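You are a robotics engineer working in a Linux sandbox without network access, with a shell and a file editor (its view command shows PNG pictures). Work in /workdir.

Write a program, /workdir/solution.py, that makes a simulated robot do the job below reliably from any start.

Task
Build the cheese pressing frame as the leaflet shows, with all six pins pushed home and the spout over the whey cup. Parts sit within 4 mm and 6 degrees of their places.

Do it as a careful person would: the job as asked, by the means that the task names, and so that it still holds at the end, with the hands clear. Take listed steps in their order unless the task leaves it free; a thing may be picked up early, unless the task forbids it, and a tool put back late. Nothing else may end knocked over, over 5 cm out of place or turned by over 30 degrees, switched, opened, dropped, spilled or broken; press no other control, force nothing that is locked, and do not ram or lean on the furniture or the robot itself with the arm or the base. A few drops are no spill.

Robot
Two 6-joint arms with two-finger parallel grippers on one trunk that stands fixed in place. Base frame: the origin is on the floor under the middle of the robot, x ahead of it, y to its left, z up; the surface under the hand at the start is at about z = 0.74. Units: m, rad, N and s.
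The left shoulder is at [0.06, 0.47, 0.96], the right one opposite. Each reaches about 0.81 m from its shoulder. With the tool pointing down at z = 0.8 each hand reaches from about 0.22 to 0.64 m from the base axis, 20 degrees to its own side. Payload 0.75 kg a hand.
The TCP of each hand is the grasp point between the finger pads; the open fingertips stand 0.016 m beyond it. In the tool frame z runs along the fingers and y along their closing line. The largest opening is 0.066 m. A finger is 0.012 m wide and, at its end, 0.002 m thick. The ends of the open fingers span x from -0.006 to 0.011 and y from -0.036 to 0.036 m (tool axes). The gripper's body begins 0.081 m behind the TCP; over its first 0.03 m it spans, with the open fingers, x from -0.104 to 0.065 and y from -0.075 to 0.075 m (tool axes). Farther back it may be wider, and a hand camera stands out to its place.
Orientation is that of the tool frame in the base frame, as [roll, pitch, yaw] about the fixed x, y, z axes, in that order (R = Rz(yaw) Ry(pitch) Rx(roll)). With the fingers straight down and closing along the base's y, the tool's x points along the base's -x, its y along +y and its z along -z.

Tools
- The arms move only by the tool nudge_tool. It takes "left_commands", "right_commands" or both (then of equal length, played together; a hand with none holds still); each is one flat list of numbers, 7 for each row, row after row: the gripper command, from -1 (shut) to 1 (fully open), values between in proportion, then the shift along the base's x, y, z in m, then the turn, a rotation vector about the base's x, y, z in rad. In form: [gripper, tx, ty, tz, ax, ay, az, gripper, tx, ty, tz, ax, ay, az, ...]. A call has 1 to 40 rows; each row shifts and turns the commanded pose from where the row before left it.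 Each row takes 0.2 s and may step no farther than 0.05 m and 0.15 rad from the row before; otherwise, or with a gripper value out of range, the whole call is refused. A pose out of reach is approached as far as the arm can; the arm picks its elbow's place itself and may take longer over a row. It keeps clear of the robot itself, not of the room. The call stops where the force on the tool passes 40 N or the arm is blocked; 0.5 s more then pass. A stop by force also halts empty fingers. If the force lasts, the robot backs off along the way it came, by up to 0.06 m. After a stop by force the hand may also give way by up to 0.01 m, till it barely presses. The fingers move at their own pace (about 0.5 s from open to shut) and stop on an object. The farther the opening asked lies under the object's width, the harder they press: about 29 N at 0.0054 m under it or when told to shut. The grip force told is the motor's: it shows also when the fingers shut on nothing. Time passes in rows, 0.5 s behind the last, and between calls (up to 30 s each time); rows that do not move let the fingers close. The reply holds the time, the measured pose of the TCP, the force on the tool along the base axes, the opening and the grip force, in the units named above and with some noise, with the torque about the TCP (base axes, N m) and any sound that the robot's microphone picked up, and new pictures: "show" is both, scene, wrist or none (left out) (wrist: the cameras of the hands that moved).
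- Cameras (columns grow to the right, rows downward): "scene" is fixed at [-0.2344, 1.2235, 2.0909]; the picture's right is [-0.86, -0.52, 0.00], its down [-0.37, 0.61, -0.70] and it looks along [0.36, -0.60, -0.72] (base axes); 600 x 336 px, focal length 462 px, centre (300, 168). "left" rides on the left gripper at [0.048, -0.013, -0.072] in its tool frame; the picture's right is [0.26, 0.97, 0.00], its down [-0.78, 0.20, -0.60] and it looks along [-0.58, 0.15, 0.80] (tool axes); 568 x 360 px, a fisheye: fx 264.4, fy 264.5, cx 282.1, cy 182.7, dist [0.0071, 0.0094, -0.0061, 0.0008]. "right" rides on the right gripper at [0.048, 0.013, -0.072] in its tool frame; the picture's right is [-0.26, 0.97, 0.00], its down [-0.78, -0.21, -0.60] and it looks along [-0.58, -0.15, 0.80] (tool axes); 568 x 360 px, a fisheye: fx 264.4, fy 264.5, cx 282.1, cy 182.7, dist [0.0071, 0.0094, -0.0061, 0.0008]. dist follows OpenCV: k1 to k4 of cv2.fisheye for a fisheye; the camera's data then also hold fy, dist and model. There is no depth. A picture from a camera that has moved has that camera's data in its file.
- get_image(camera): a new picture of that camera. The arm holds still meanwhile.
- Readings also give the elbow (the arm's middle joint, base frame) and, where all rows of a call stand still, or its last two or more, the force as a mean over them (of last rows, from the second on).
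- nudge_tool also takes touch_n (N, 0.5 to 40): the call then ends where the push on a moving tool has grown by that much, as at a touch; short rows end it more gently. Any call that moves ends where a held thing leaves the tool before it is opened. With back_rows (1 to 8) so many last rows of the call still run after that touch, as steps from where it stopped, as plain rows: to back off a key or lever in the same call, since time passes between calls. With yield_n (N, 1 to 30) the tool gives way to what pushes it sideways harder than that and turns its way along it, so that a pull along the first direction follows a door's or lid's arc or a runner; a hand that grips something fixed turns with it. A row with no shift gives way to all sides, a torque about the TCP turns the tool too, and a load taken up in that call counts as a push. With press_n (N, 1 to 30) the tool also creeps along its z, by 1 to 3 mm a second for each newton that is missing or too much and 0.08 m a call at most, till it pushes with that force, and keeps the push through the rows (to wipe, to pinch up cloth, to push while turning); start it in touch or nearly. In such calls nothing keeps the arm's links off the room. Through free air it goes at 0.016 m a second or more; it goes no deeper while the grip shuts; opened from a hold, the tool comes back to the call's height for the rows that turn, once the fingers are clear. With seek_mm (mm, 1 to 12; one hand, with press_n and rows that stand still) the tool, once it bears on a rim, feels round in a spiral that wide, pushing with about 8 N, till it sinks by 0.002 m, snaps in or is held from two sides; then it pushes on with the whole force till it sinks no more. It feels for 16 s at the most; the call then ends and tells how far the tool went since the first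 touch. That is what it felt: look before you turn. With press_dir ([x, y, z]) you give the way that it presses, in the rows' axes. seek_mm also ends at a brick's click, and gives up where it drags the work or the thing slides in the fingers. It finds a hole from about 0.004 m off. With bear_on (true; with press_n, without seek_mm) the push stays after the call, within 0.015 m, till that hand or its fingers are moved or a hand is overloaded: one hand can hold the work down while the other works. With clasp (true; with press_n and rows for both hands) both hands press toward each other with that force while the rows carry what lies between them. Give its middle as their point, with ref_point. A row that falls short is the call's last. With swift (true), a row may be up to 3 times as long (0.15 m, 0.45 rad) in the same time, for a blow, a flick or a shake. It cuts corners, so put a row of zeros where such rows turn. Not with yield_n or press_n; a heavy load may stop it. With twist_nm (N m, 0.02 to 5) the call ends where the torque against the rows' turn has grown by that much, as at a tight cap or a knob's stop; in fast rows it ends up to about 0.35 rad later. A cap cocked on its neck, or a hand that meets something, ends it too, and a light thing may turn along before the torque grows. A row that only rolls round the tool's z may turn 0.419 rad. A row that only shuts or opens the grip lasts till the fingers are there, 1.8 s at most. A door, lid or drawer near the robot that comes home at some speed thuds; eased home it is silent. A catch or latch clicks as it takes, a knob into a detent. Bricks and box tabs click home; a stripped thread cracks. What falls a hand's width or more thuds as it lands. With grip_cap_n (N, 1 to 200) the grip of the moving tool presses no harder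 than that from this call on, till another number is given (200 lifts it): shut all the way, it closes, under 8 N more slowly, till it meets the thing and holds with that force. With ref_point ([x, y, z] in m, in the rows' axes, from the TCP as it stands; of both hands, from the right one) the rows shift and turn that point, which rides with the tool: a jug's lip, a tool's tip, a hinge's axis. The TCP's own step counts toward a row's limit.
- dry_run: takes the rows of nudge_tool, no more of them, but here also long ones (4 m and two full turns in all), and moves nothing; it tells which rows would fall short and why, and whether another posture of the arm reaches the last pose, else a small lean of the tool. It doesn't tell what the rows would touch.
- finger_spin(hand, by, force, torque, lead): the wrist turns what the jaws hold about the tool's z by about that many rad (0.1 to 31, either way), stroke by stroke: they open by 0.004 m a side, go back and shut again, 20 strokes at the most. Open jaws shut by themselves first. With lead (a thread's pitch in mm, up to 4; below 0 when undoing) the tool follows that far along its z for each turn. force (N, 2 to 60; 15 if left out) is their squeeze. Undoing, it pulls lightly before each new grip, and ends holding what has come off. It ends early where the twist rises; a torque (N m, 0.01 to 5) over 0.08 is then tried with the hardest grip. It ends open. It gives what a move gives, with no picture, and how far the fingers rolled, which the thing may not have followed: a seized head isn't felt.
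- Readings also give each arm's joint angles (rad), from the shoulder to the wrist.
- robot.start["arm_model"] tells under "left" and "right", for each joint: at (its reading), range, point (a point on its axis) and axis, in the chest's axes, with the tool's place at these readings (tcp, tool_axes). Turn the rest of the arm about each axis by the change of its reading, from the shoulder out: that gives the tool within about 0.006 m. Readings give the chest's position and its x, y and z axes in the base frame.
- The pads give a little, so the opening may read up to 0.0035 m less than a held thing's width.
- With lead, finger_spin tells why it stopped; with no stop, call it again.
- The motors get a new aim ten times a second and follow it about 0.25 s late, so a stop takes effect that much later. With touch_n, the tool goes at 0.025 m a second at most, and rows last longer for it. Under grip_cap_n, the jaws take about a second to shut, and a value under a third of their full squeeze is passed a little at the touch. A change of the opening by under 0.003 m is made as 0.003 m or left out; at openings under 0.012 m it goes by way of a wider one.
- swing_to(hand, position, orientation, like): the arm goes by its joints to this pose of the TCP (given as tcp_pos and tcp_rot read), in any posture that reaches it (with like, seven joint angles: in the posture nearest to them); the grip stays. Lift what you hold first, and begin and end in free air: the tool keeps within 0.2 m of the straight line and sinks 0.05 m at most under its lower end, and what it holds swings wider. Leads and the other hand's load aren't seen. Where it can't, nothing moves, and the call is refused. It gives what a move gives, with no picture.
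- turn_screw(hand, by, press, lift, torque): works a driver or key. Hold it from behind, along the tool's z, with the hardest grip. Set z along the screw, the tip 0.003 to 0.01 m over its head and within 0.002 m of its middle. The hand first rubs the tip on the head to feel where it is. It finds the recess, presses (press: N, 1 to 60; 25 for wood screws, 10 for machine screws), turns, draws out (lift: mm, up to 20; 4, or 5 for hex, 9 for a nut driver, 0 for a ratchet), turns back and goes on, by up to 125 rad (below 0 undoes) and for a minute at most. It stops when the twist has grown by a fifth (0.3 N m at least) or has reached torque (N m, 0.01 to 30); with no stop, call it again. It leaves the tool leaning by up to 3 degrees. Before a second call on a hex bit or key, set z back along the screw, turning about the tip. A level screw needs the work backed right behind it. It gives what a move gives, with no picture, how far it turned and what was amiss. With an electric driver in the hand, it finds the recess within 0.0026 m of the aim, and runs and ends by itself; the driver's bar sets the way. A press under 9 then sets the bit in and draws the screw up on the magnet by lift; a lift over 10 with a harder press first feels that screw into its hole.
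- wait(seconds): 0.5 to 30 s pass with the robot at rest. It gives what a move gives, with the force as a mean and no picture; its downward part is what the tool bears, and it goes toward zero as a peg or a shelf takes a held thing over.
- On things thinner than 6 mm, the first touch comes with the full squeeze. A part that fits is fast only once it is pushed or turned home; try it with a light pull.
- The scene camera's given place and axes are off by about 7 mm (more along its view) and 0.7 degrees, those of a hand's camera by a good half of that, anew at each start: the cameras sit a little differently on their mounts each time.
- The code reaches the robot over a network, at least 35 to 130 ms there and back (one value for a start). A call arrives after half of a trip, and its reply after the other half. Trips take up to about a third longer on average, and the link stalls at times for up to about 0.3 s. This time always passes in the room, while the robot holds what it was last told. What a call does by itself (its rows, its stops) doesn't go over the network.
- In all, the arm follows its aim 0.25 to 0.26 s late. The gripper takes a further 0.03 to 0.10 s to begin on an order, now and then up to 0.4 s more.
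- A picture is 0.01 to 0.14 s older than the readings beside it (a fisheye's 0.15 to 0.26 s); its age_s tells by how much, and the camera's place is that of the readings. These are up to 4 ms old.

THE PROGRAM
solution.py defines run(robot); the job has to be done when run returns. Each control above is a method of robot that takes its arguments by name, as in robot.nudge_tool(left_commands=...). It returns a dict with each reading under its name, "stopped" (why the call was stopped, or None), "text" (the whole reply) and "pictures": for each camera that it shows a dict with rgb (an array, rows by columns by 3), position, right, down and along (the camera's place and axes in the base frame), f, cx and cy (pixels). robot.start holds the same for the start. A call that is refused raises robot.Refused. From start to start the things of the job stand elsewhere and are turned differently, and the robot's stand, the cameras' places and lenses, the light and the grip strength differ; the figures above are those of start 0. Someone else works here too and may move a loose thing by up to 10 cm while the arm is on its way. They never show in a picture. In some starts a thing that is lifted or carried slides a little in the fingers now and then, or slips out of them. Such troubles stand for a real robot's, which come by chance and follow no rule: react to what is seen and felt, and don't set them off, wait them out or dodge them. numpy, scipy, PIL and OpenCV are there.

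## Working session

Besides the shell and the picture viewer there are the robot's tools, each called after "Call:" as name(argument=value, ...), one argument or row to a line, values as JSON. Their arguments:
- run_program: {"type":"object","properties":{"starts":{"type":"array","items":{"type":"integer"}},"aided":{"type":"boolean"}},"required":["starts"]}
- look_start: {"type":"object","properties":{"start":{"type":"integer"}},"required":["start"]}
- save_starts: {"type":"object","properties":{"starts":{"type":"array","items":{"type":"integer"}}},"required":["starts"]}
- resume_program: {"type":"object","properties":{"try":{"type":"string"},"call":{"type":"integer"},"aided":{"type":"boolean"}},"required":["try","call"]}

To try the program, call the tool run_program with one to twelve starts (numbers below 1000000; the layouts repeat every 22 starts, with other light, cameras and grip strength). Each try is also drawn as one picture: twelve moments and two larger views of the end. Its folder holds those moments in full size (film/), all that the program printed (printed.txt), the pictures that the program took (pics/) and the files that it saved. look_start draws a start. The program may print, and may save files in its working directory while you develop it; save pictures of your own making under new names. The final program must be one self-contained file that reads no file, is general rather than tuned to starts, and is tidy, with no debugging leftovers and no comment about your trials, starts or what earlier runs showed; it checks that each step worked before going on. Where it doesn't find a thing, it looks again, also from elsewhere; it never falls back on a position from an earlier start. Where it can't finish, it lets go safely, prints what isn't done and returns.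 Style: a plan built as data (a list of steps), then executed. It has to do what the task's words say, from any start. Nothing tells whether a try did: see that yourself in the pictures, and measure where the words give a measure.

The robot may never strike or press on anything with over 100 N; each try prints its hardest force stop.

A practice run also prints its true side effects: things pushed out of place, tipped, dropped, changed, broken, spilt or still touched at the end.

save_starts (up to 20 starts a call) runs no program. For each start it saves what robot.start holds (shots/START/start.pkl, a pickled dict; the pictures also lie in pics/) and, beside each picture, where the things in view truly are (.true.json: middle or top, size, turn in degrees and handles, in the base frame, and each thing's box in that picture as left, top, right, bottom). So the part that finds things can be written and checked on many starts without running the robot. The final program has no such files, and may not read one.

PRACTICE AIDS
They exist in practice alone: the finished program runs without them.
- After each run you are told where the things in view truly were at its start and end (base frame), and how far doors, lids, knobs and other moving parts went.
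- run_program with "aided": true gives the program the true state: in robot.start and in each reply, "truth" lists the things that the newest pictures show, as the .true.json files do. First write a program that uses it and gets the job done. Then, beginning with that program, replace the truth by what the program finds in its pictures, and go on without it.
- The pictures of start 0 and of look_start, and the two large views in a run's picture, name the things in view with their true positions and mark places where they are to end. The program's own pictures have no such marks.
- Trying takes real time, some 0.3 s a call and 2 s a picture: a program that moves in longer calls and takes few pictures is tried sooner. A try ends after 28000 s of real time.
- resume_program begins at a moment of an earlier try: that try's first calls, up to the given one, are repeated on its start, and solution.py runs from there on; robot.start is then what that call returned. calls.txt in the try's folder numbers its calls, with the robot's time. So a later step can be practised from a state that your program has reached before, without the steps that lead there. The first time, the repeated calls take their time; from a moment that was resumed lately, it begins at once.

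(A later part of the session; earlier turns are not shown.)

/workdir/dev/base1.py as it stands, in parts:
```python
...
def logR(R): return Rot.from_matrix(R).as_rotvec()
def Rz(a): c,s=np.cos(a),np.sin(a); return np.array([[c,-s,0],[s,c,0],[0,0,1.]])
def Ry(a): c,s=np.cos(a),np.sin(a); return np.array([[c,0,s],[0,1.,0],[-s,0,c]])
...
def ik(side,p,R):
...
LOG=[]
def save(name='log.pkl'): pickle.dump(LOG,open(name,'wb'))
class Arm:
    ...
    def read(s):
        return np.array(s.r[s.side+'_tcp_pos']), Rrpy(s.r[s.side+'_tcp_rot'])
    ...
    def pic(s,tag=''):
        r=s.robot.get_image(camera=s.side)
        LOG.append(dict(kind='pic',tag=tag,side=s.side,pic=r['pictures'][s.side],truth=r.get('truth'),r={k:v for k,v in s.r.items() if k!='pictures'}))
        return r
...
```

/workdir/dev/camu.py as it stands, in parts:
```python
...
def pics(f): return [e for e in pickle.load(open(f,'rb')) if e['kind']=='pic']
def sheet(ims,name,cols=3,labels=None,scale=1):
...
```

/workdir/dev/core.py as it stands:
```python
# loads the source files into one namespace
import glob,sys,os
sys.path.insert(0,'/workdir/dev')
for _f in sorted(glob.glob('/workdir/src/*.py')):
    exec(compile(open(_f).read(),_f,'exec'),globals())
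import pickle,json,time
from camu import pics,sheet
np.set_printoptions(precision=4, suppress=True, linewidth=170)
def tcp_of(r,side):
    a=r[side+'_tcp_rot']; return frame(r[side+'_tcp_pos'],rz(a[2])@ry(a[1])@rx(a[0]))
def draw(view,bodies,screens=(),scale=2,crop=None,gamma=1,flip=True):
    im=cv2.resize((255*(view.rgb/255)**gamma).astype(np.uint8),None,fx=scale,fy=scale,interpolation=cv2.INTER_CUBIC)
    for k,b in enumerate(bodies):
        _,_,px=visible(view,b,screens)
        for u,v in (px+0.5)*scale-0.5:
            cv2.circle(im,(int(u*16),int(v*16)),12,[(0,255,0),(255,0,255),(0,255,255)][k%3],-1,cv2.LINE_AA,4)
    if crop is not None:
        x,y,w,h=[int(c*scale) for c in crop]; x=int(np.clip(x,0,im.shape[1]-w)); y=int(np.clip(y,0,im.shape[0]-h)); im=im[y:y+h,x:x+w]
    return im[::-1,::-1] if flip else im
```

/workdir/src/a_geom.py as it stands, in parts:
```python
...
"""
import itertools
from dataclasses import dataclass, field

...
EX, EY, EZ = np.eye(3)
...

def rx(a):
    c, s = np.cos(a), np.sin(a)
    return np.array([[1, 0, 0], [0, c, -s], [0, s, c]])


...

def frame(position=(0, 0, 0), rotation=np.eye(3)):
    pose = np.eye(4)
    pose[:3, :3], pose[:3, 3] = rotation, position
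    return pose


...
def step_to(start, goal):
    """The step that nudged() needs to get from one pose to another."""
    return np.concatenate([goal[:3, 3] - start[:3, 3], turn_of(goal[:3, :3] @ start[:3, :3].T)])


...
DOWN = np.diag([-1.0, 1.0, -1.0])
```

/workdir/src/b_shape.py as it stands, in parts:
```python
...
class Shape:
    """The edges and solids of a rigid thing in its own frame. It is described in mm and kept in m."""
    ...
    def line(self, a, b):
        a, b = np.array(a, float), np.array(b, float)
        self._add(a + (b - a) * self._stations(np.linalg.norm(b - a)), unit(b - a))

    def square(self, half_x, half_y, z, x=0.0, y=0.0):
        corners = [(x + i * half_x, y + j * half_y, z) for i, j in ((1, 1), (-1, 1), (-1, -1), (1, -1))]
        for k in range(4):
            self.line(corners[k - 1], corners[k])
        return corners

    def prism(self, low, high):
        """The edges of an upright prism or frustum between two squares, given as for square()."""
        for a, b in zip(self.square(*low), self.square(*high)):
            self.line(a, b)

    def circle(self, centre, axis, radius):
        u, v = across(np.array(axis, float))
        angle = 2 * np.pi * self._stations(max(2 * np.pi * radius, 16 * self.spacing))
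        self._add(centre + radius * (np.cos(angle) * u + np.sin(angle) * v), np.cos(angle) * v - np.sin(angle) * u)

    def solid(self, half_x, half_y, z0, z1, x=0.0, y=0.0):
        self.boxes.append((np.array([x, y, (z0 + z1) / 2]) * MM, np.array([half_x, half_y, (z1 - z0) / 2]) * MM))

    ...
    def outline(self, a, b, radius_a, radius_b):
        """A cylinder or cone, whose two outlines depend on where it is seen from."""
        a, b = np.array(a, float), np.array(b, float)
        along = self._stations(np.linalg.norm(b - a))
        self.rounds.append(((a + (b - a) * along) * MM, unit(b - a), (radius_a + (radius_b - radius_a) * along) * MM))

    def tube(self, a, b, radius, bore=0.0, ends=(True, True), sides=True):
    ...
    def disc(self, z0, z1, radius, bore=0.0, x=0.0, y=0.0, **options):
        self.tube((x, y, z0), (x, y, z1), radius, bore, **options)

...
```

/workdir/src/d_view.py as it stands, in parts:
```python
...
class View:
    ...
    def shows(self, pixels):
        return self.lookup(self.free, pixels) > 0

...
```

View /workdir/v/a.png

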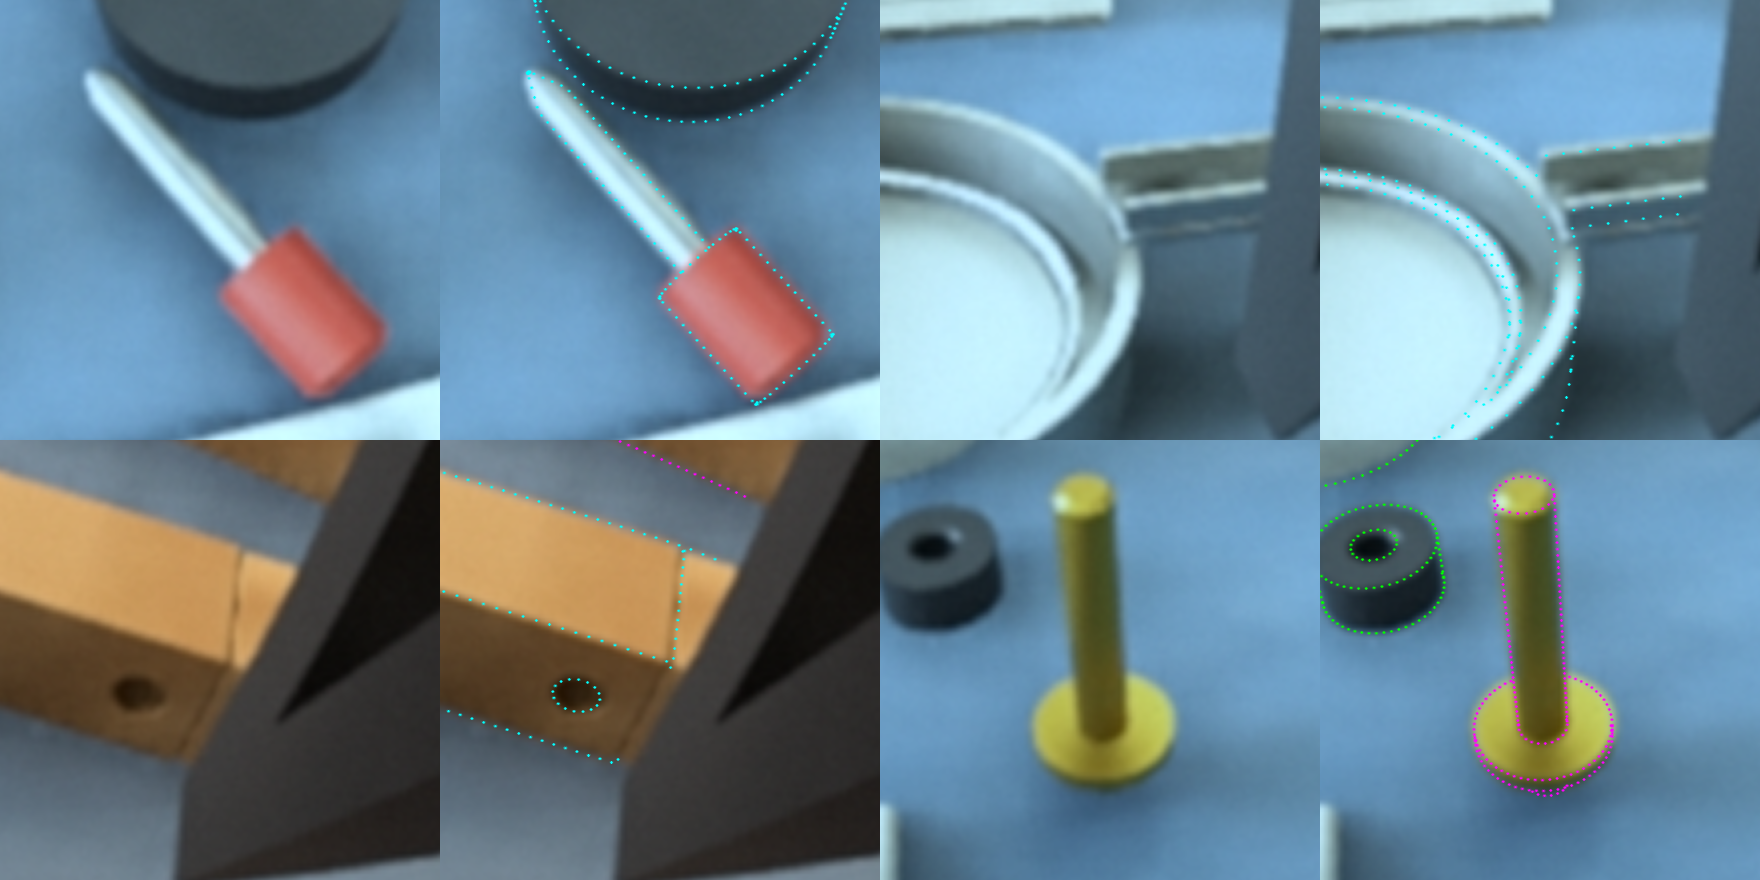

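```bash
cd /workdir; cat > src/e_parts.py <<'E'


# ---------------------------------------------------------------- the parts, each in its frame as assembled

def holes(shape, half, z, radius=3.7, y=0.0):
    for sign in (1, -1):
        shape.circle((sign * half, y, z), EX, radius)


def fork(shape, half, z0, z1, hole):
    for sign in (1, -1):
        shape.box((half - 6.05) / 2, half, z0, z1, x=sign * (half + 6.05) / 2)
    holes(shape, half, hole)


def base_shape():
    shape = Shape(3)
    shape.box(64.3, 119.3, 0, 18.4)
    for y in (85, -85):
        shape.prism((16.5, 16.5, 18.4, 0, y), (16.5, 16.5, 54.8, 0, y))
        shape.square(13.3, 13.3, 54.8, y=y)
        holes(shape, 16.5, 40, y=y)
        for sign in (1, -1):
            shape.solid(1.6, 16.5, 18, 54.8, sign * 14.9, y)
            shape.solid(16.5, 1.6, 18, 54.8, 0, y + sign * 14.9)
            shape.circle((sign * 50, y / 85 * 105, 19.5), EZ, 7.8)
            shape.disc(18, 24, 5, x=sign * 50, y=y / 85 * 105, ends=(False, False), sides=False)
    shape.disc(18.4, 24, 54.1, 51.3, sides=False)
    shape.box(31.5, 30, 0, 1, x=-95.8)
    shape.disc(1, 6.5, 24.3, 22.4, x=-96.7, sides=False)
    return shape


def post_shape(tall):
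    shape = Shape()
    for x, y, _ in shape.square(12.3, 12.3, 0.2):
        shape.line((x, y, 0), (x * 1.05, y * 1.05, 12))
        shape.line((x * 1.05, y * 1.05, 12), (x * 1.05, y * 1.05, 114.8))
    shape.square(12.9, 12.9, 114.8)
    shape.solid(12.3, 12.3, 0, 12)
    shape.solid(12.9, 12.9, 12, 114.8)
    holes(shape, 12.9, 22)
    holes(shape, 10.6, 142.2)
    shape.box(10.6, 10.6, 114.8, 168.5 if tall else 152.3)
    if tall:
        fork(shape, 10.6, 168.5, 194.6, 180.6)
    else:
        shape.square(9.8, 9.8, 154.8)
        shape.solid(9.8, 9.8, 152, 154.8)
    return shape


def bar_shape():
    shape = Shape()
    shape.prism((18.9, 109.6, 0.2), (18.9, 109.6, 17.6))
    start = -109.6
    for y, half in ((-85, 11.5), (0, 10.45), (85, 11.5)):
        shape.prism((half, half, 0.2, 0, y), (half, half, 17.6, 0, y))
        for sign in (1, -1):
            shape.solid((18.9 - half) / 2, half + 1, 0.2, 17.6, sign * (18.9 + half) / 2, y)
        shape.solid(18.9, (y - half - start) / 2, 0.2, 17.6, y=(y - half + start) / 2)
        start = y + half
    shape.solid(18.9, (109.6 - start) / 2, 0.2, 17.6, y=(109.6 + start) / 2)
    return shape


def plunger_shape():
    shape = Shape()
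    shape.box(9.4, 9.4, 0.1, 93)
    fork(shape, 9.7, 93, 118.8, 104)
    return shape


def lever_shape():
    shape = Shape()
    shape.box(5.4, 117.4, 0, 20.6, y=-17.6)
    shape.disc(0, 20.6, 16, 5.4, y=-150.2)
    for y in (0, 85):
        holes(shape, 5.4, 10.8, y=y)
    return shape


def pin_shape():
    shape = Shape(1.5)
    shape.tube((-21.6, 0, 0), (0, 0, 0), 7.9)
    shape.tube((0, 0, 0), (32, 0, 0), 3.0, ends=(False, False))
    shape.outline((32, 0, 0), (40, 0, 0), 3.0, 1.1)
    shape.tube((32, 0, 0), (40, 0, 0), 1.1, ends=(False, True), sides=False)
    return shape


def dish_shape():
    shape = Shape(3)
    shape.disc(0, 19.4, 50, 46.4, ends=(False, True))
    shape.circle((0, 0, 0), EZ, 50)
    shape.disc(0, 4, 47, ends=(False, False), sides=False)
    shape.disc(4, 8.2, 41.2, 39.3, ends=(False, True), sides=False)
    for y in (7.7, -7.7):
        shape.line((-47, y, 28), (-86, y, 28))
        shape.line((-50, y, 20), (-86, y, 20))
        shape.line((-86, y, 20), (-86, y, 28))
        shape.solid(19.5, 0.8, 20, 28, -66.5, y * 0.9)
    shape.line((-86, -7.7, 21), (-86, 7.7, 21))
    shape.solid(19.5, 7.7, 20, 22, -66.5)
    return shape


def round_shape(spacing, *discs):
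    """Stacked discs (bottom, top, radius, bore); a negative bore marks a filling, of which only the top shows."""
    shape = Shape(spacing)
    for z0, z1, radius, bore in discs:
        shape.disc(z0, z1, radius, max(bore, 0), ends=(bore >= 0, True), sides=bore >= 0)
    return shape


def rack_shape():
    shape = Shape(3)
    shape.box(40, 135, 0, 5)
    return shape


SHAPES = {
    "base": base_shape(), "tall post": post_shape(True), "short post": post_shape(False), "guide bar": bar_shape(),
    "plunger": plunger_shape(), "lever": lever_shape(), "pin": pin_shape(), "dish": dish_shape(),
    "cup": round_shape(2, (0, 31.2, 21.7, 18.3), (0, 3, 18.3, -1)),
    "mould": round_shape(3, (0, 59.9, 38.1, 34.3), (0, 41.9, 34.3, -1)),
    "follower": round_shape(2, (0, 7.2, 33.4, 0), (7.2, 30, 15.7, 0)),
    "peg": round_shape(1.5, (0, 15.2, 5.1, 0), (15.2, 19, 14.8, 0), (19, 80.5, 5.2, 0)),
    "large weight": round_shape(2, (0, 16, 27, 6.2)), "middling weight": round_shape(2, (0, 16, 22, 6.2)),
    "small weight": round_shape(2, (0, 16, 17, 6.2)),
}
E
cat > src/g_arm.py <<'E'


# ---------------------------------------------------------------- the arms

class Chain:
    """Kinematics of one arm."""

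    LOW = np.array([-3.054, -1.815, 0.035, -3.054, -1.83, -3.054])
    HIGH = np.array([3.054, 1.22, 3.1, 3.054, 2.199, 3.054])
    UPPER, FORE, HAND = np.array([0.0595, 0, 0.3]), 0.3, 0.1998

    def __init__(self, side):
        self.sign = 1 if side == "right" else -1
        self.shoulder = np.array([0.06, -0.47 * self.sign, 0.96])

    def links(self, joints):
        """Tool poses, elbows and wrists for rows of joint angles."""
        q = np.atleast_2d(joints)
        upper = turns(2, self.sign * q[:, 0]) @ turns(1, q[:, 1])
        fore = upper @ turns(1, q[:, 2])
        elbow = self.shoulder + upper @ self.UPPER
        wrist = elbow + fore[:, :, 2] * self.FORE
        poses = np.tile(np.eye(4), (len(q), 1, 1))
        poses[:, :3, :3] = fore @ turns(2, self.sign * q[:, 3]) @ turns(1, q[:, 4]) @ turns(2, self.sign * q[:, 5])
        poses[:, :3, 3] = wrist + poses[:, :3, 2] * self.HAND
        return poses, elbow, wrist

    def pose(self, joints):
        return self.links(joints)[0][0]

    def jacobian(self, joints):
        poses = self.links(joints + np.vstack([np.zeros(6), 1e-6 * np.eye(6)]))[0]
        return np.array([step_to(poses[0], pose) for pose in poses[1:]]).T / 1e-6

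    def solve(self, poses):
        """For each tool pose the joint angles of both wrist postures, and how far the wrist is from the shoulder."""
        poses = np.reshape(poses, (-1, 4, 4))
        wrist = poses[:, :3, 3] - poses[:, :3, 2] * self.HAND - self.shoulder
        span, upper = np.linalg.norm(wrist, axis=1), np.linalg.norm(self.UPPER)
        bend = np.arccos(np.clip((span ** 2 - upper ** 2 - self.FORE ** 2) / (2 * upper * self.FORE), -1, 1))
        crank = np.arctan2(self.UPPER[0], self.UPPER[2])
        swing = np.arctan2(wrist[:, 1], wrist[:, 0])
        lean = (np.arctan2(np.hypot(wrist[:, 0], wrist[:, 1]), wrist[:, 2])
                - np.arctan2(self.FORE * np.sin(bend), upper + self.FORE * np.cos(bend)))
        m = (turns(2, swing) @ turns(1, lean + bend)).transpose(0, 2, 1) @ poses[:, :3, :3]
        joints = [[self.sign * swing, lean - crank, bend + crank,
                   self.sign * np.arctan2(flip * m[:, 1, 2], flip * m[:, 0, 2]), flip * np.arccos(np.clip(m[:, 2, 2], -1, 1)),
                   self.sign * np.arctan2(flip * m[:, 2, 1], -flip * m[:, 2, 0])] for flip in (1, -1)]
        return np.transpose(joints, (2, 0, 1)), span

    def near(self, pose, joints):
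        """The joint angles for a pose that is close to that of the given ones."""
        scale = np.array([1, 1, 1, 0.15, 0.15, 0.15])
        for _ in range(4):
            jacobian, miss = self.jacobian(joints) * scale[:, None], step_to(self.pose(joints), pose) * scale
            joints = joints + np.linalg.solve(jacobian.T @ jacobian + 1e-4 * np.eye(6), jacobian.T @ miss)
        return joints
E
python - <<'E'
s=open('/workdir/src/a_geom.py').read()
a=s.index("def rx(a):"); b=s.index("def frame(")
s=s[:a]+'''def turns(axis, angles):
    """Rotation matrices about the x, y or z axis (0, 1, 2), for one angle or many."""
    i, j = (axis + 1) % 3, (axis + 2) % 3
    out = np.zeros(np.shape(angles) + (3, 3))
    out[..., axis, axis] = 1
    out[..., i, i] = out[..., j, j] = np.cos(angles)
    out[..., j, i], out[..., i, j] = np.sin(angles), -np.sin(angles)
    return out


rx, ry, rz = (functools.partial(turns, axis) for axis in range(3))


'''+s[b:]
s=s.replace("import itertools\n","import functools\nimport itertools\n")
open('/workdir/src/a_geom.py','w').write(s)
E
cat > dev/survey.py <<'E'
def run(robot):
    A={s:Arm(robot,s) for s in('left','right')}
    LOG.append(dict(kind='start',start=robot.start))
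    for x,y,yl in ((0.36,0.13,30),(0.55,0.16,30),(0.60,0.36,10),(0.58,0.56,-10),(0.34,0.55,-10),(0.36,0.33,15)):
        cmd={}
        T={}
        for s,a in A.items():
            R=Rz(-yl*a.sg*D)@Ry(-36*D)@DOWN; p=np.array([x,y*a.sg,1.09])-R@np.array([0.048,-0.013*a.sg,-0.072]); T[s]=(p,R)
        n=max(int(np.ceil(max(np.linalg.norm(T[s][0]-a.p)/0.04,np.linalg.norm(logR(T[s][1]@a.R.T))/0.12))) for s,a in A.items())
        for s,a in A.items():
            p,R=T[s]; cmd[s+'_commands']=[1,*((p-a.p)/n),*(logR(R@a.R.T)/n)]*n+[1,0,0,0,0,0,0]*2; cmd[s+'_commands']=[float(v) for v in cmd[s+'_commands']]; a.p,a.R=p,R
        r=robot.nudge_tool(**cmd)
        if r['stopped']: print(r['stopped'])
        for s,a in A.items(): a.r=r; a.pic()
    save()
E
cat dev/base1.py dev/survey.py > solution.py
```

```text
(no output)
```

Call:
run_program(
  starts=[22,23],
  aided=true,
)

```text
start 22: the program ran to its end; ended at 14 s after 18 calls; force stops 0; side effects: none; picture: runs/008_start22/film.png
truly, at the start (base frame, m): tall post middle [0.635, 0.468, 0.753], turned 73.0 degrees; short post middle [0.543, 0.527, 0.753], turned 86.0 degrees; spouted dish middle [0.581, -0.124, 0.754], turned -11.0 degrees; baby cheese mould middle [0.631, -0.345, 0.77], turned -77.0 degrees; blue follower middle [0.457, -0.01, 0.755], turned -85.0 degrees; guide bar middle [0.437, 0.454, 0.749], turned -80.0 degrees; forked plunger middle [0.335, 0.548, 0.75], turned -122.0 degrees; press lever middle [0.61, 0.177, 0.751], turned -105.0 degrees; weight peg middle [0.397, -0.353, 0.78], turned 82.0 degrees; knobbed pin middle [0.287, 0.0, 0.755], turned -89.0 degrees; knobbed pin middle [0.329, 0.238, 0.748], turned 38.0 degrees; knobbed pin middle [0.399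, -0.244, 0.748], turned -2.0 degrees; knobbed pin middle [0.447, -0.211, 0.748], turned -70.0 degrees; knobbed pin middle [0.429, -0.284, 0.748], turned -7.0 degrees; knobbed pin middle [0.481, -0.338, 0.748], turned 39.0 degrees; large iron weight middle [0.443, -0.126, 0.748], turned 128.0 degrees
truly, at the end (base frame, m): tall post middle [0.635, 0.468, 0.753], turned 73.0 degrees; short post middle [0.543, 0.527, 0.753], turned 86.0 degrees; spouted dish middle [0.581, -0.124, 0.754], turned -11.0 degrees; baby cheese mould middle [0.631, -0.345, 0.77], turned -77.0 degrees; blue follower middle [0.457, -0.01, 0.755], turned -85.0 degrees; guide bar middle [0.437, 0.454, 0.749], turned -80.0 degrees; forked plunger middle [0.335, 0.548, 0.75], turned -122.0 degrees; press lever middle [0.61, 0.177, 0.751], turned -105.0 degrees; weight peg middle [0.397, -0.353, 0.78], turned 82.0 degrees; knobbed pin middle [0.287, 0.0, 0.755], turned -89.0 degrees; knobbed pin middle [0.329, 0.238, 0.748], turned 38.0 degrees; knobbed pin middle [0.399, -0.244, 0.748], turned -2.0 degrees; knobbed pin middle [0.447, -0.211, 0.748], turned -70.0 degrees; knobbed pin middle [0.429, -0.284, 0.748], turned -7.0 degrees; knobbed pin middle [0.481, -0.338, 0.748], turned 39.0 degrees; large iron weight middle [0.443, -0.126, 0.748], turned 128.0 degrees

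start 23: the program ran to its end; ended at 16 s after 18 calls; force stops 0; side effects: none; picture: runs/008_start23/film.png
truly, at the start (base frame, m): tall post middle [0.704, 0.388, 0.753], turned 70.0 degrees; short post middle [0.56, 0.424, 0.753], turned 92.0 degrees; spouted dish middle [0.646, -0.185, 0.754], turned 2.0 degrees; baby cheese mould middle [0.778, -0.27, 0.77], turned 171.0 degrees; blue follower middle [0.429, 0.159, 0.755], turned -9.0 degrees; guide bar middle [0.5, 0.421, 0.749], turned -95.0 degrees; forked plunger middle [0.437, 0.38, 0.75], turned -98.0 degrees; press lever middle [0.627, 0.161, 0.751], turned 146.0 degrees; weight peg middle [0.349, -0.424, 0.78], turned -137.0 degrees; knobbed pin middle [0.353, -0.29, 0.748], turned -180.0 degrees; knobbed pin middle [0.355, -0.009, 0.748], turned -62.0 degrees; knobbed pin middle [0.557, -0.426, 0.748], turned -148.0 degrees; knobbed pin middle [0.502, -0.287, 0.748], turned 169.0 degrees; knobbed pin middle [0.616, -0.423, 0.748], turned -164.0 degrees; large iron weight middle [0.531, -0.234, 0.748], turned -76.0 degrees; middling iron weight middle [0.453, -0.481, 0.748], turned 130.0 degrees
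truly, at the end (base frame, m): tall post middle [0.704, 0.388, 0.753], turned 70.0 degrees; short post middle [0.56, 0.424, 0.753], turned 92.0 degrees; spouted dish middle [0.646, -0.185, 0.754], turned 2.0 degrees; baby cheese mould middle [0.778, -0.27, 0.77], turned 171.0 degrees; blue follower middle [0.429, 0.159, 0.755], turned -9.0 degrees; guide bar middle [0.5, 0.421, 0.749], turned -95.0 degrees; forked plunger middle [0.437, 0.38, 0.75], turned -98.0 degrees; press lever middle [0.627, 0.161, 0.751], turned 146.0 degrees; weight peg middle [0.349, -0.424, 0.78], turned -137.0 degrees; knobbed pin middle [0.558, -0.145, 0.748], turned 11.0 degrees; knobbed pin middle [0.355, -0.009, 0.748], turned -62.0 degrees; knobbed pin middle [0.557, -0.426, 0.748], turned -148.0 degrees; knobbed pin middle [0.502, -0.287, 0.748], turned 169.0 degrees; knobbed pin middle [0.616, -0.423, 0.748], turned -164.0 degrees; large iron weight middle [0.531, -0.234, 0.748], turned -76.0 degrees; middling iron weight middle [0.453, -0.481, 0.748], turned 130.0 degrees
```

```bash
cd /workdir/dev; cat > t.py <<'E'
from core import *
os.chdir('/workdir')
P=pics('runs/008_start23/log.pkl')
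I=[8,6,10,4,0,2,1,3,11,5,9,7]
sheet([P[i]['pic']['rgb'][::-1,::-1] for i in I],'v/a.png',3,I)
E
python t.py
```

```text
(no output)
```

View /workdir/v/a.png

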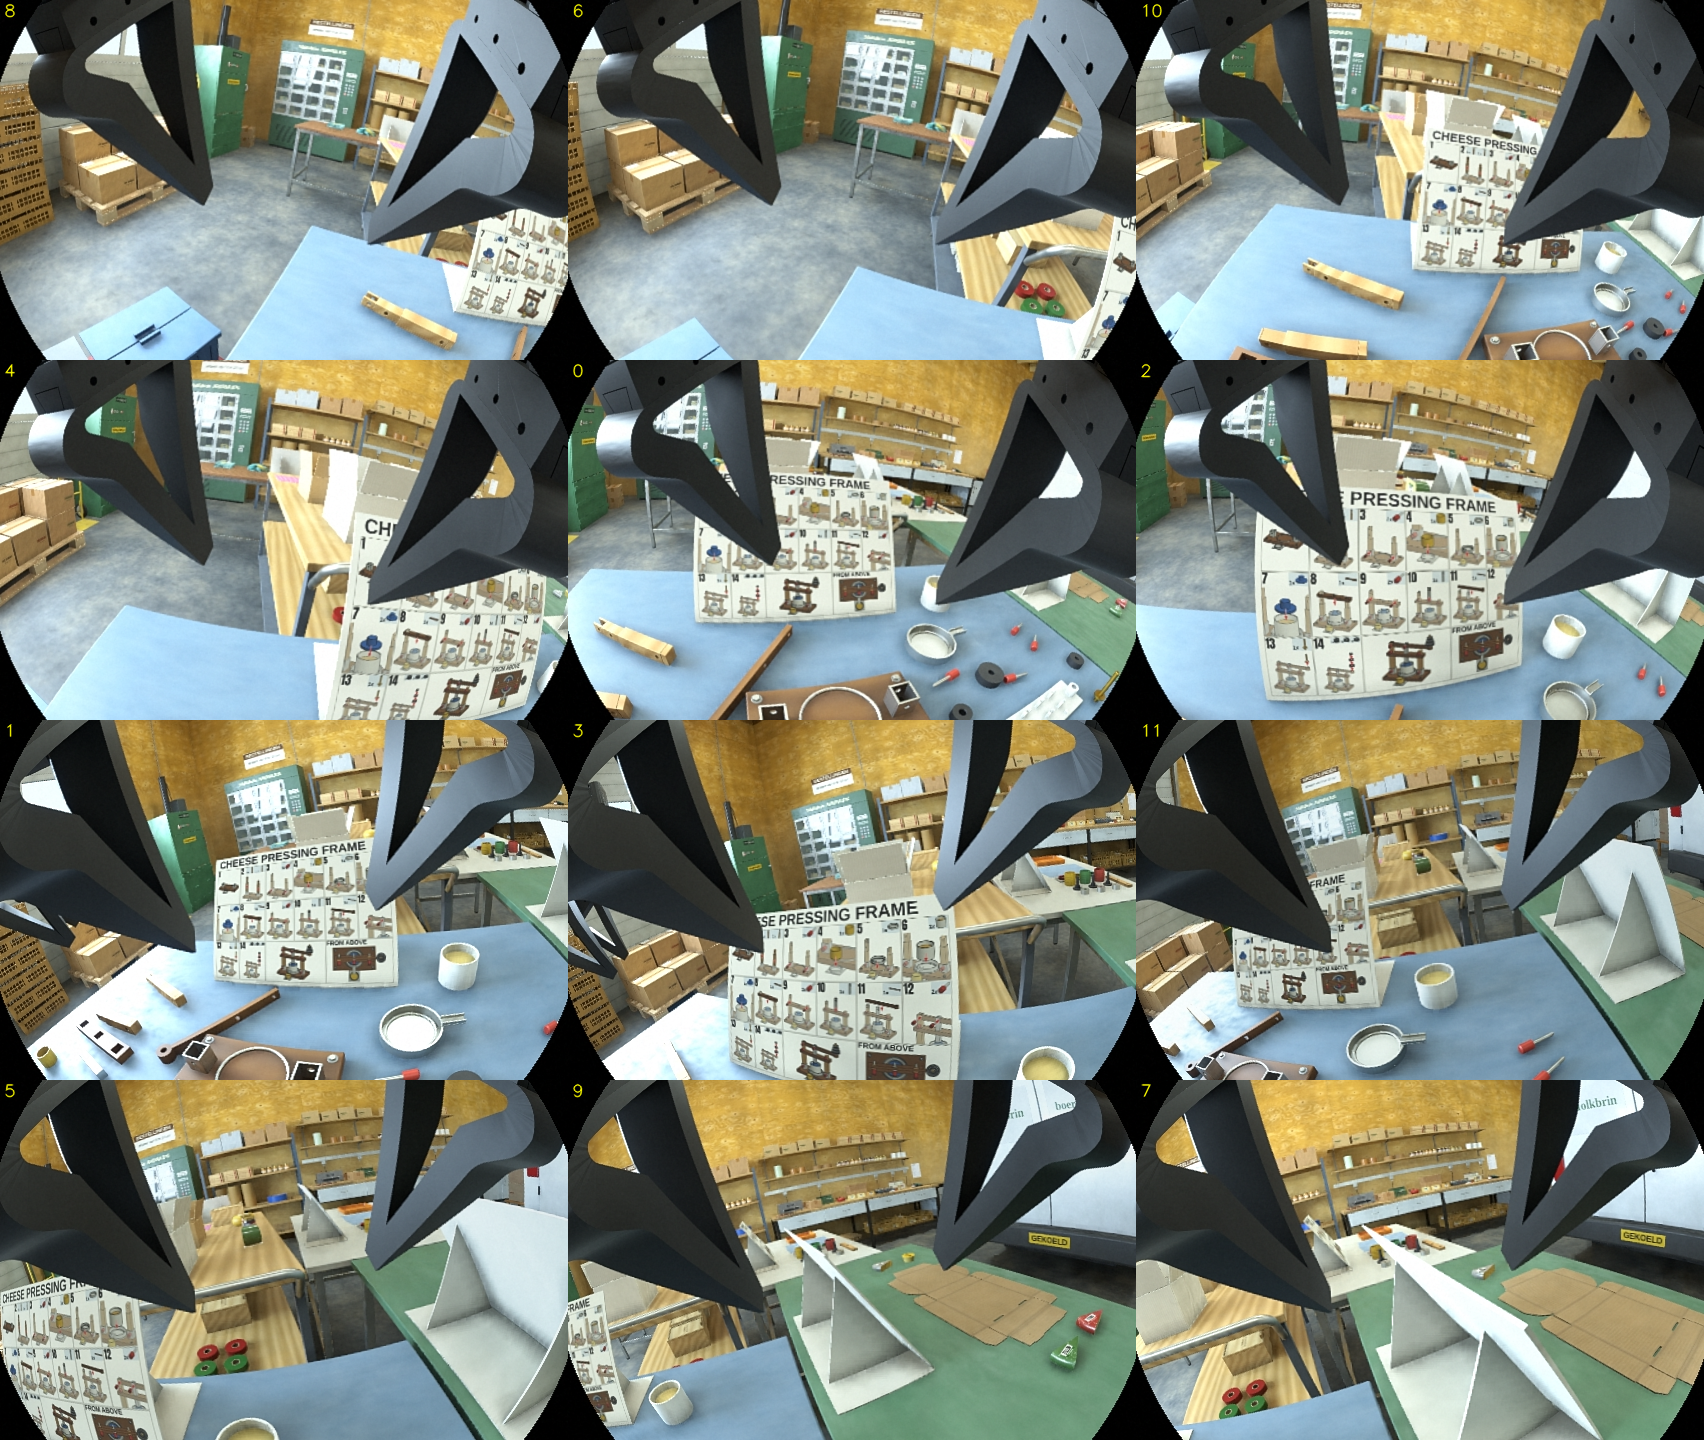

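```bash
cd /workdir
cat > dev/survey.py <<'E'
def run(robot):
    A={s:Arm(robot,s) for s in('left','right')}
    LOG.append(dict(kind='start',start=robot.start))
    for tl,tr in (((0.36,0.10),(0.34,-0.14)),((0.57,0.14),(0.56,-0.10)),((0.64,0.40),(0.66,-0.33)),((0.50,0.55),(0.52,-0.46)),((0.32,0.52),(0.32,-0.44)),((0.40,0.32),(0.42,-0.27))):
        cmd={}
        T={}
        for (s,a),t in zip(A.items(),(tl,tr)):
            d=np.array(t)-[0.06,0.47*a.sg]; az=np.arctan2(d[1],d[0]); tilt=np.interp(np.hypot(*d),[0.3,0.5,0.7],[28,20,5])
            R=Rz(az*0.7)@Ry(tilt*D)@DOWN; ax=R@np.array([-0.58,0.15*a.sg,0.80]); c=np.array([*t,0.74])-ax*0.33/-ax[2]; p=c-R@np.array([0.048,-0.013*a.sg,-0.072]); T[s]=(p,R)
            if not ik(s,p,R): print('no ik',s,t)
        n=max(int(np.ceil(max(np.linalg.norm(T[s][0]-a.p)/0.04,np.linalg.norm(logR(T[s][1]@a.R.T))/0.12))) for s,a in A.items())
        for s,a in A.items():
            p,R=T[s]; cmd[s+'_commands']=[1,*((p-a.p)/n),*(logR(R@a.R.T)/n)]*n+[1,0,0,0,0,0,0]*2; cmd[s+'_commands']=[float(v) for v in cmd[s+'_commands']]; a.p,a.R=p,R
        r=robot.nudge_tool(**cmd)
        if r['stopped']: print(r['stopped'])
        for s,a in A.items(): a.r=r; a.pic()
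    save()
E
cat dev/base1.py dev/survey.py > solution.py; rm -r runs/008*
```

```text
(no output)
```

Call:
run_program(
  starts=[23],
  aided=true,
)

```text
start 23: the program ran to its end; ended at 15 s after 18 calls; force stops 0; side effects: none; picture: runs/009_start23/film.png
truly, at the start (base frame, m): tall post middle [0.704, 0.388, 0.753], turned 70.0 degrees; short post middle [0.56, 0.424, 0.753], turned 92.0 degrees; spouted dish middle [0.646, -0.185, 0.754], turned 2.0 degrees; baby cheese mould middle [0.778, -0.27, 0.77], turned 171.0 degrees; blue follower middle [0.429, 0.159, 0.755], turned -9.0 degrees; guide bar middle [0.5, 0.421, 0.749], turned -95.0 degrees; forked plunger middle [0.437, 0.38, 0.75], turned -98.0 degrees; press lever middle [0.627, 0.161, 0.751], turned 146.0 degrees; weight peg middle [0.349, -0.424, 0.78], turned -137.0 degrees; knobbed pin middle [0.353, -0.29, 0.748], turned -180.0 degrees; knobbed pin middle [0.355, -0.009, 0.748], turned -62.0 degrees; knobbed pin middle [0.557, -0.426, 0.748], turned -148.0 degrees; knobbed pin middle [0.502, -0.287, 0.748], turned 169.0 degrees; knobbed pin middle [0.616, -0.423, 0.748], turned -164.0 degrees; large iron weight middle [0.531, -0.234, 0.748], turned -76.0 degrees; middling iron weight middle [0.453, -0.481, 0.748], turned 130.0 degrees
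truly, at the end (base frame, m): tall post middle [0.704, 0.388, 0.753], turned 70.0 degrees; short post middle [0.56, 0.424, 0.753], turned 92.0 degrees; spouted dish middle [0.646, -0.185, 0.754], turned 2.0 degrees; baby cheese mould middle [0.778, -0.27, 0.77], turned 171.0 degrees; blue follower middle [0.429, 0.159, 0.755], turned -9.0 degrees; guide bar middle [0.5, 0.421, 0.749], turned -95.0 degrees; forked plunger middle [0.437, 0.38, 0.75], turned -98.0 degrees; press lever middle [0.627, 0.161, 0.751], turned 146.0 degrees; weight peg middle [0.349, -0.424, 0.78], turned -137.0 degrees; knobbed pin middle [0.558, -0.145, 0.748], turned 11.0 degrees; knobbed pin middle [0.353, -0.29, 0.748], turned -180.0 degrees; knobbed pin middle [0.355, -0.009, 0.748], turned -62.0 degrees; knobbed pin middle [0.502, -0.287, 0.748], turned 169.0 degrees; large iron weight middle [0.531, -0.234, 0.748], turned -76.0 degrees; middling iron weight middle [0.453, -0.481, 0.748], turned 130.0 degrees; small iron weight middle [0.484, -0.126, 0.748], turned -127.0 degrees
```

```bash
cd /workdir/dev; cat > t.py <<'E'
from core import *
os.chdir('/workdir')
P=pics(glob.glob('runs/*_start23/log.pkl')[0])
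I=[8,6,10,4,0,2,1,3,11,5,9,7]
sheet([P[i]['pic']['rgb'][::-1,::-1] for i in I],'v/a.png',3,I)
E
python t.py
```

```text
(no output)
```

View /workdir/v/a.png

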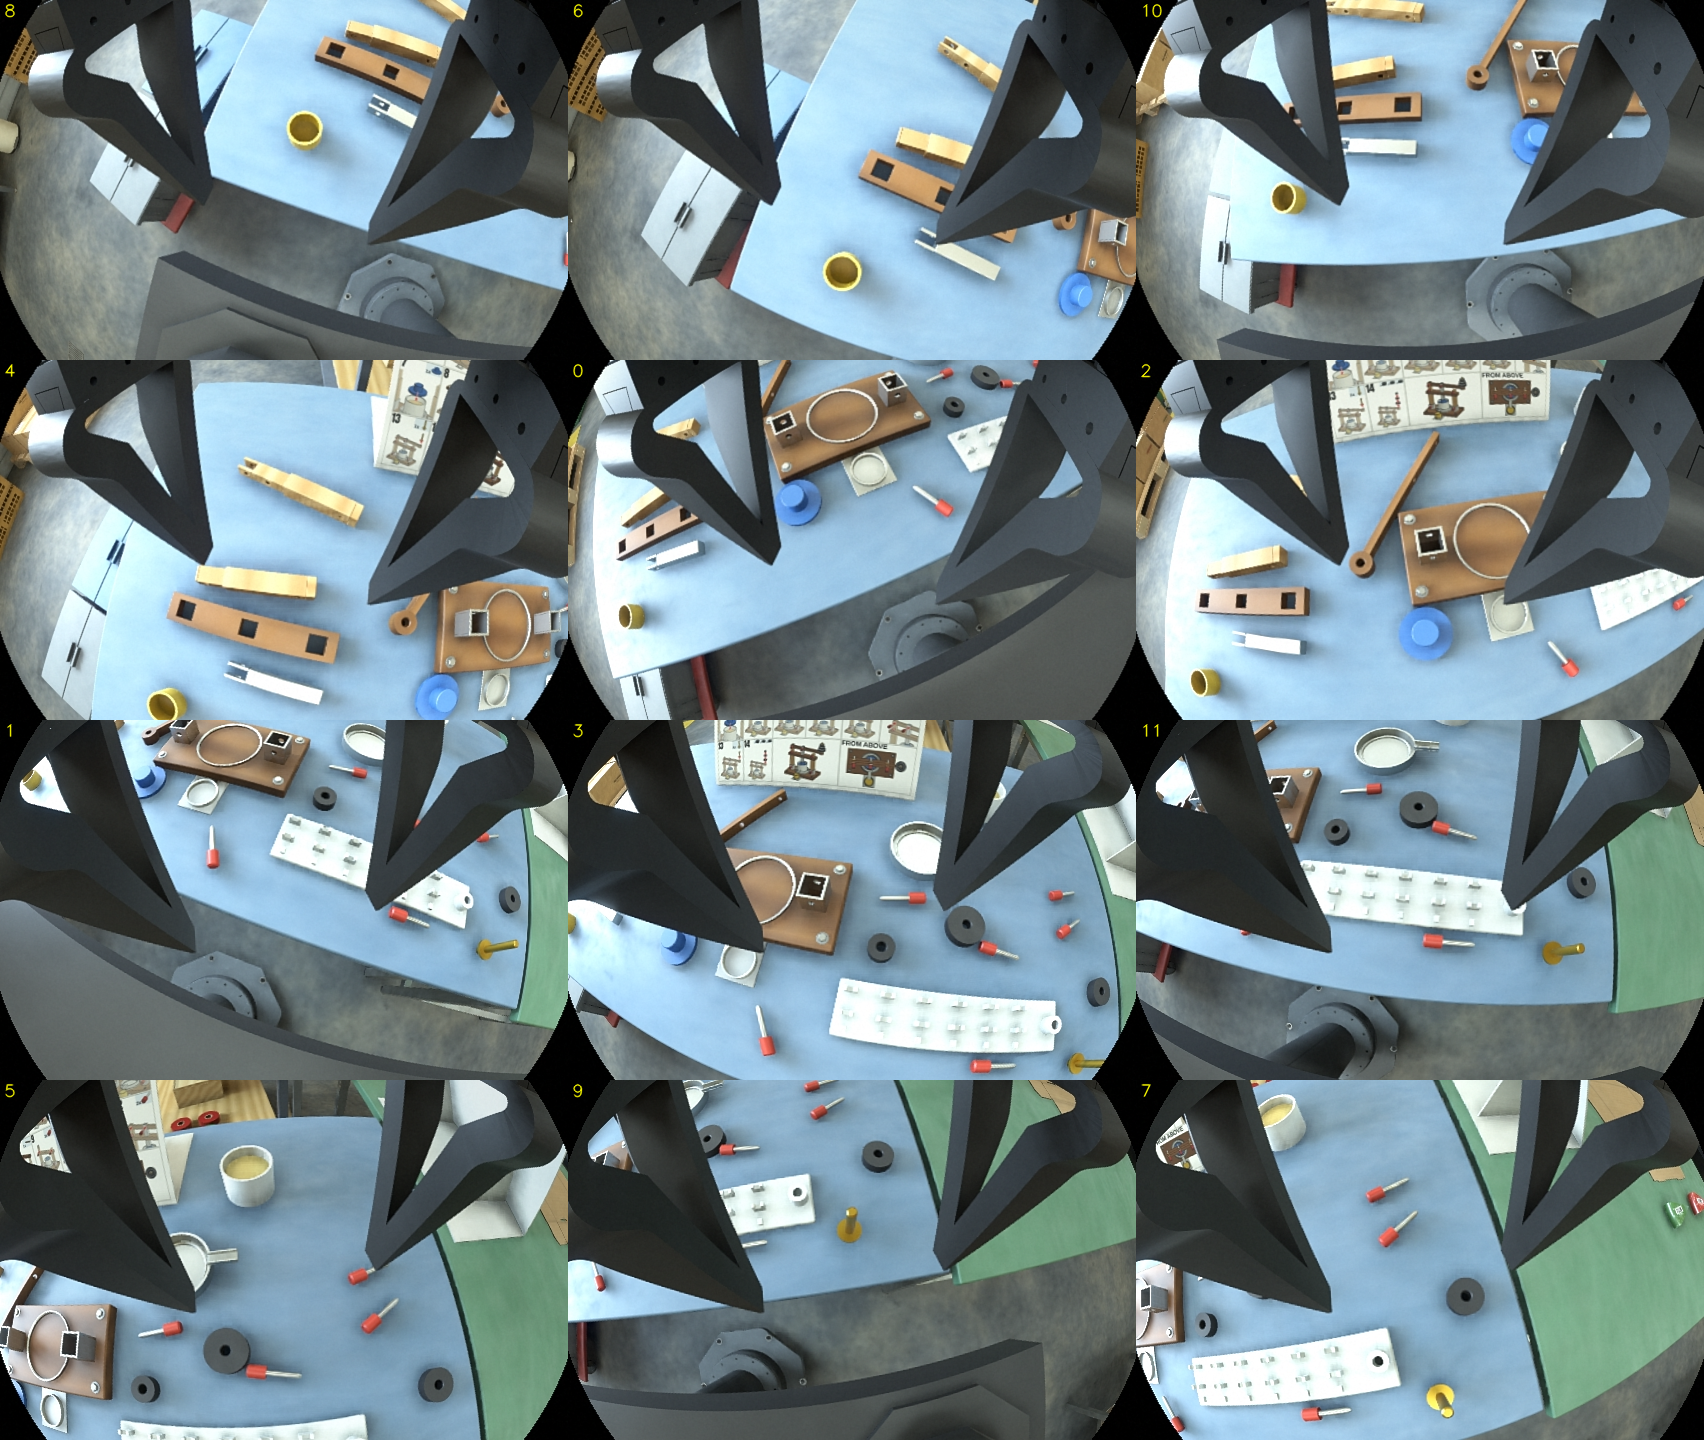

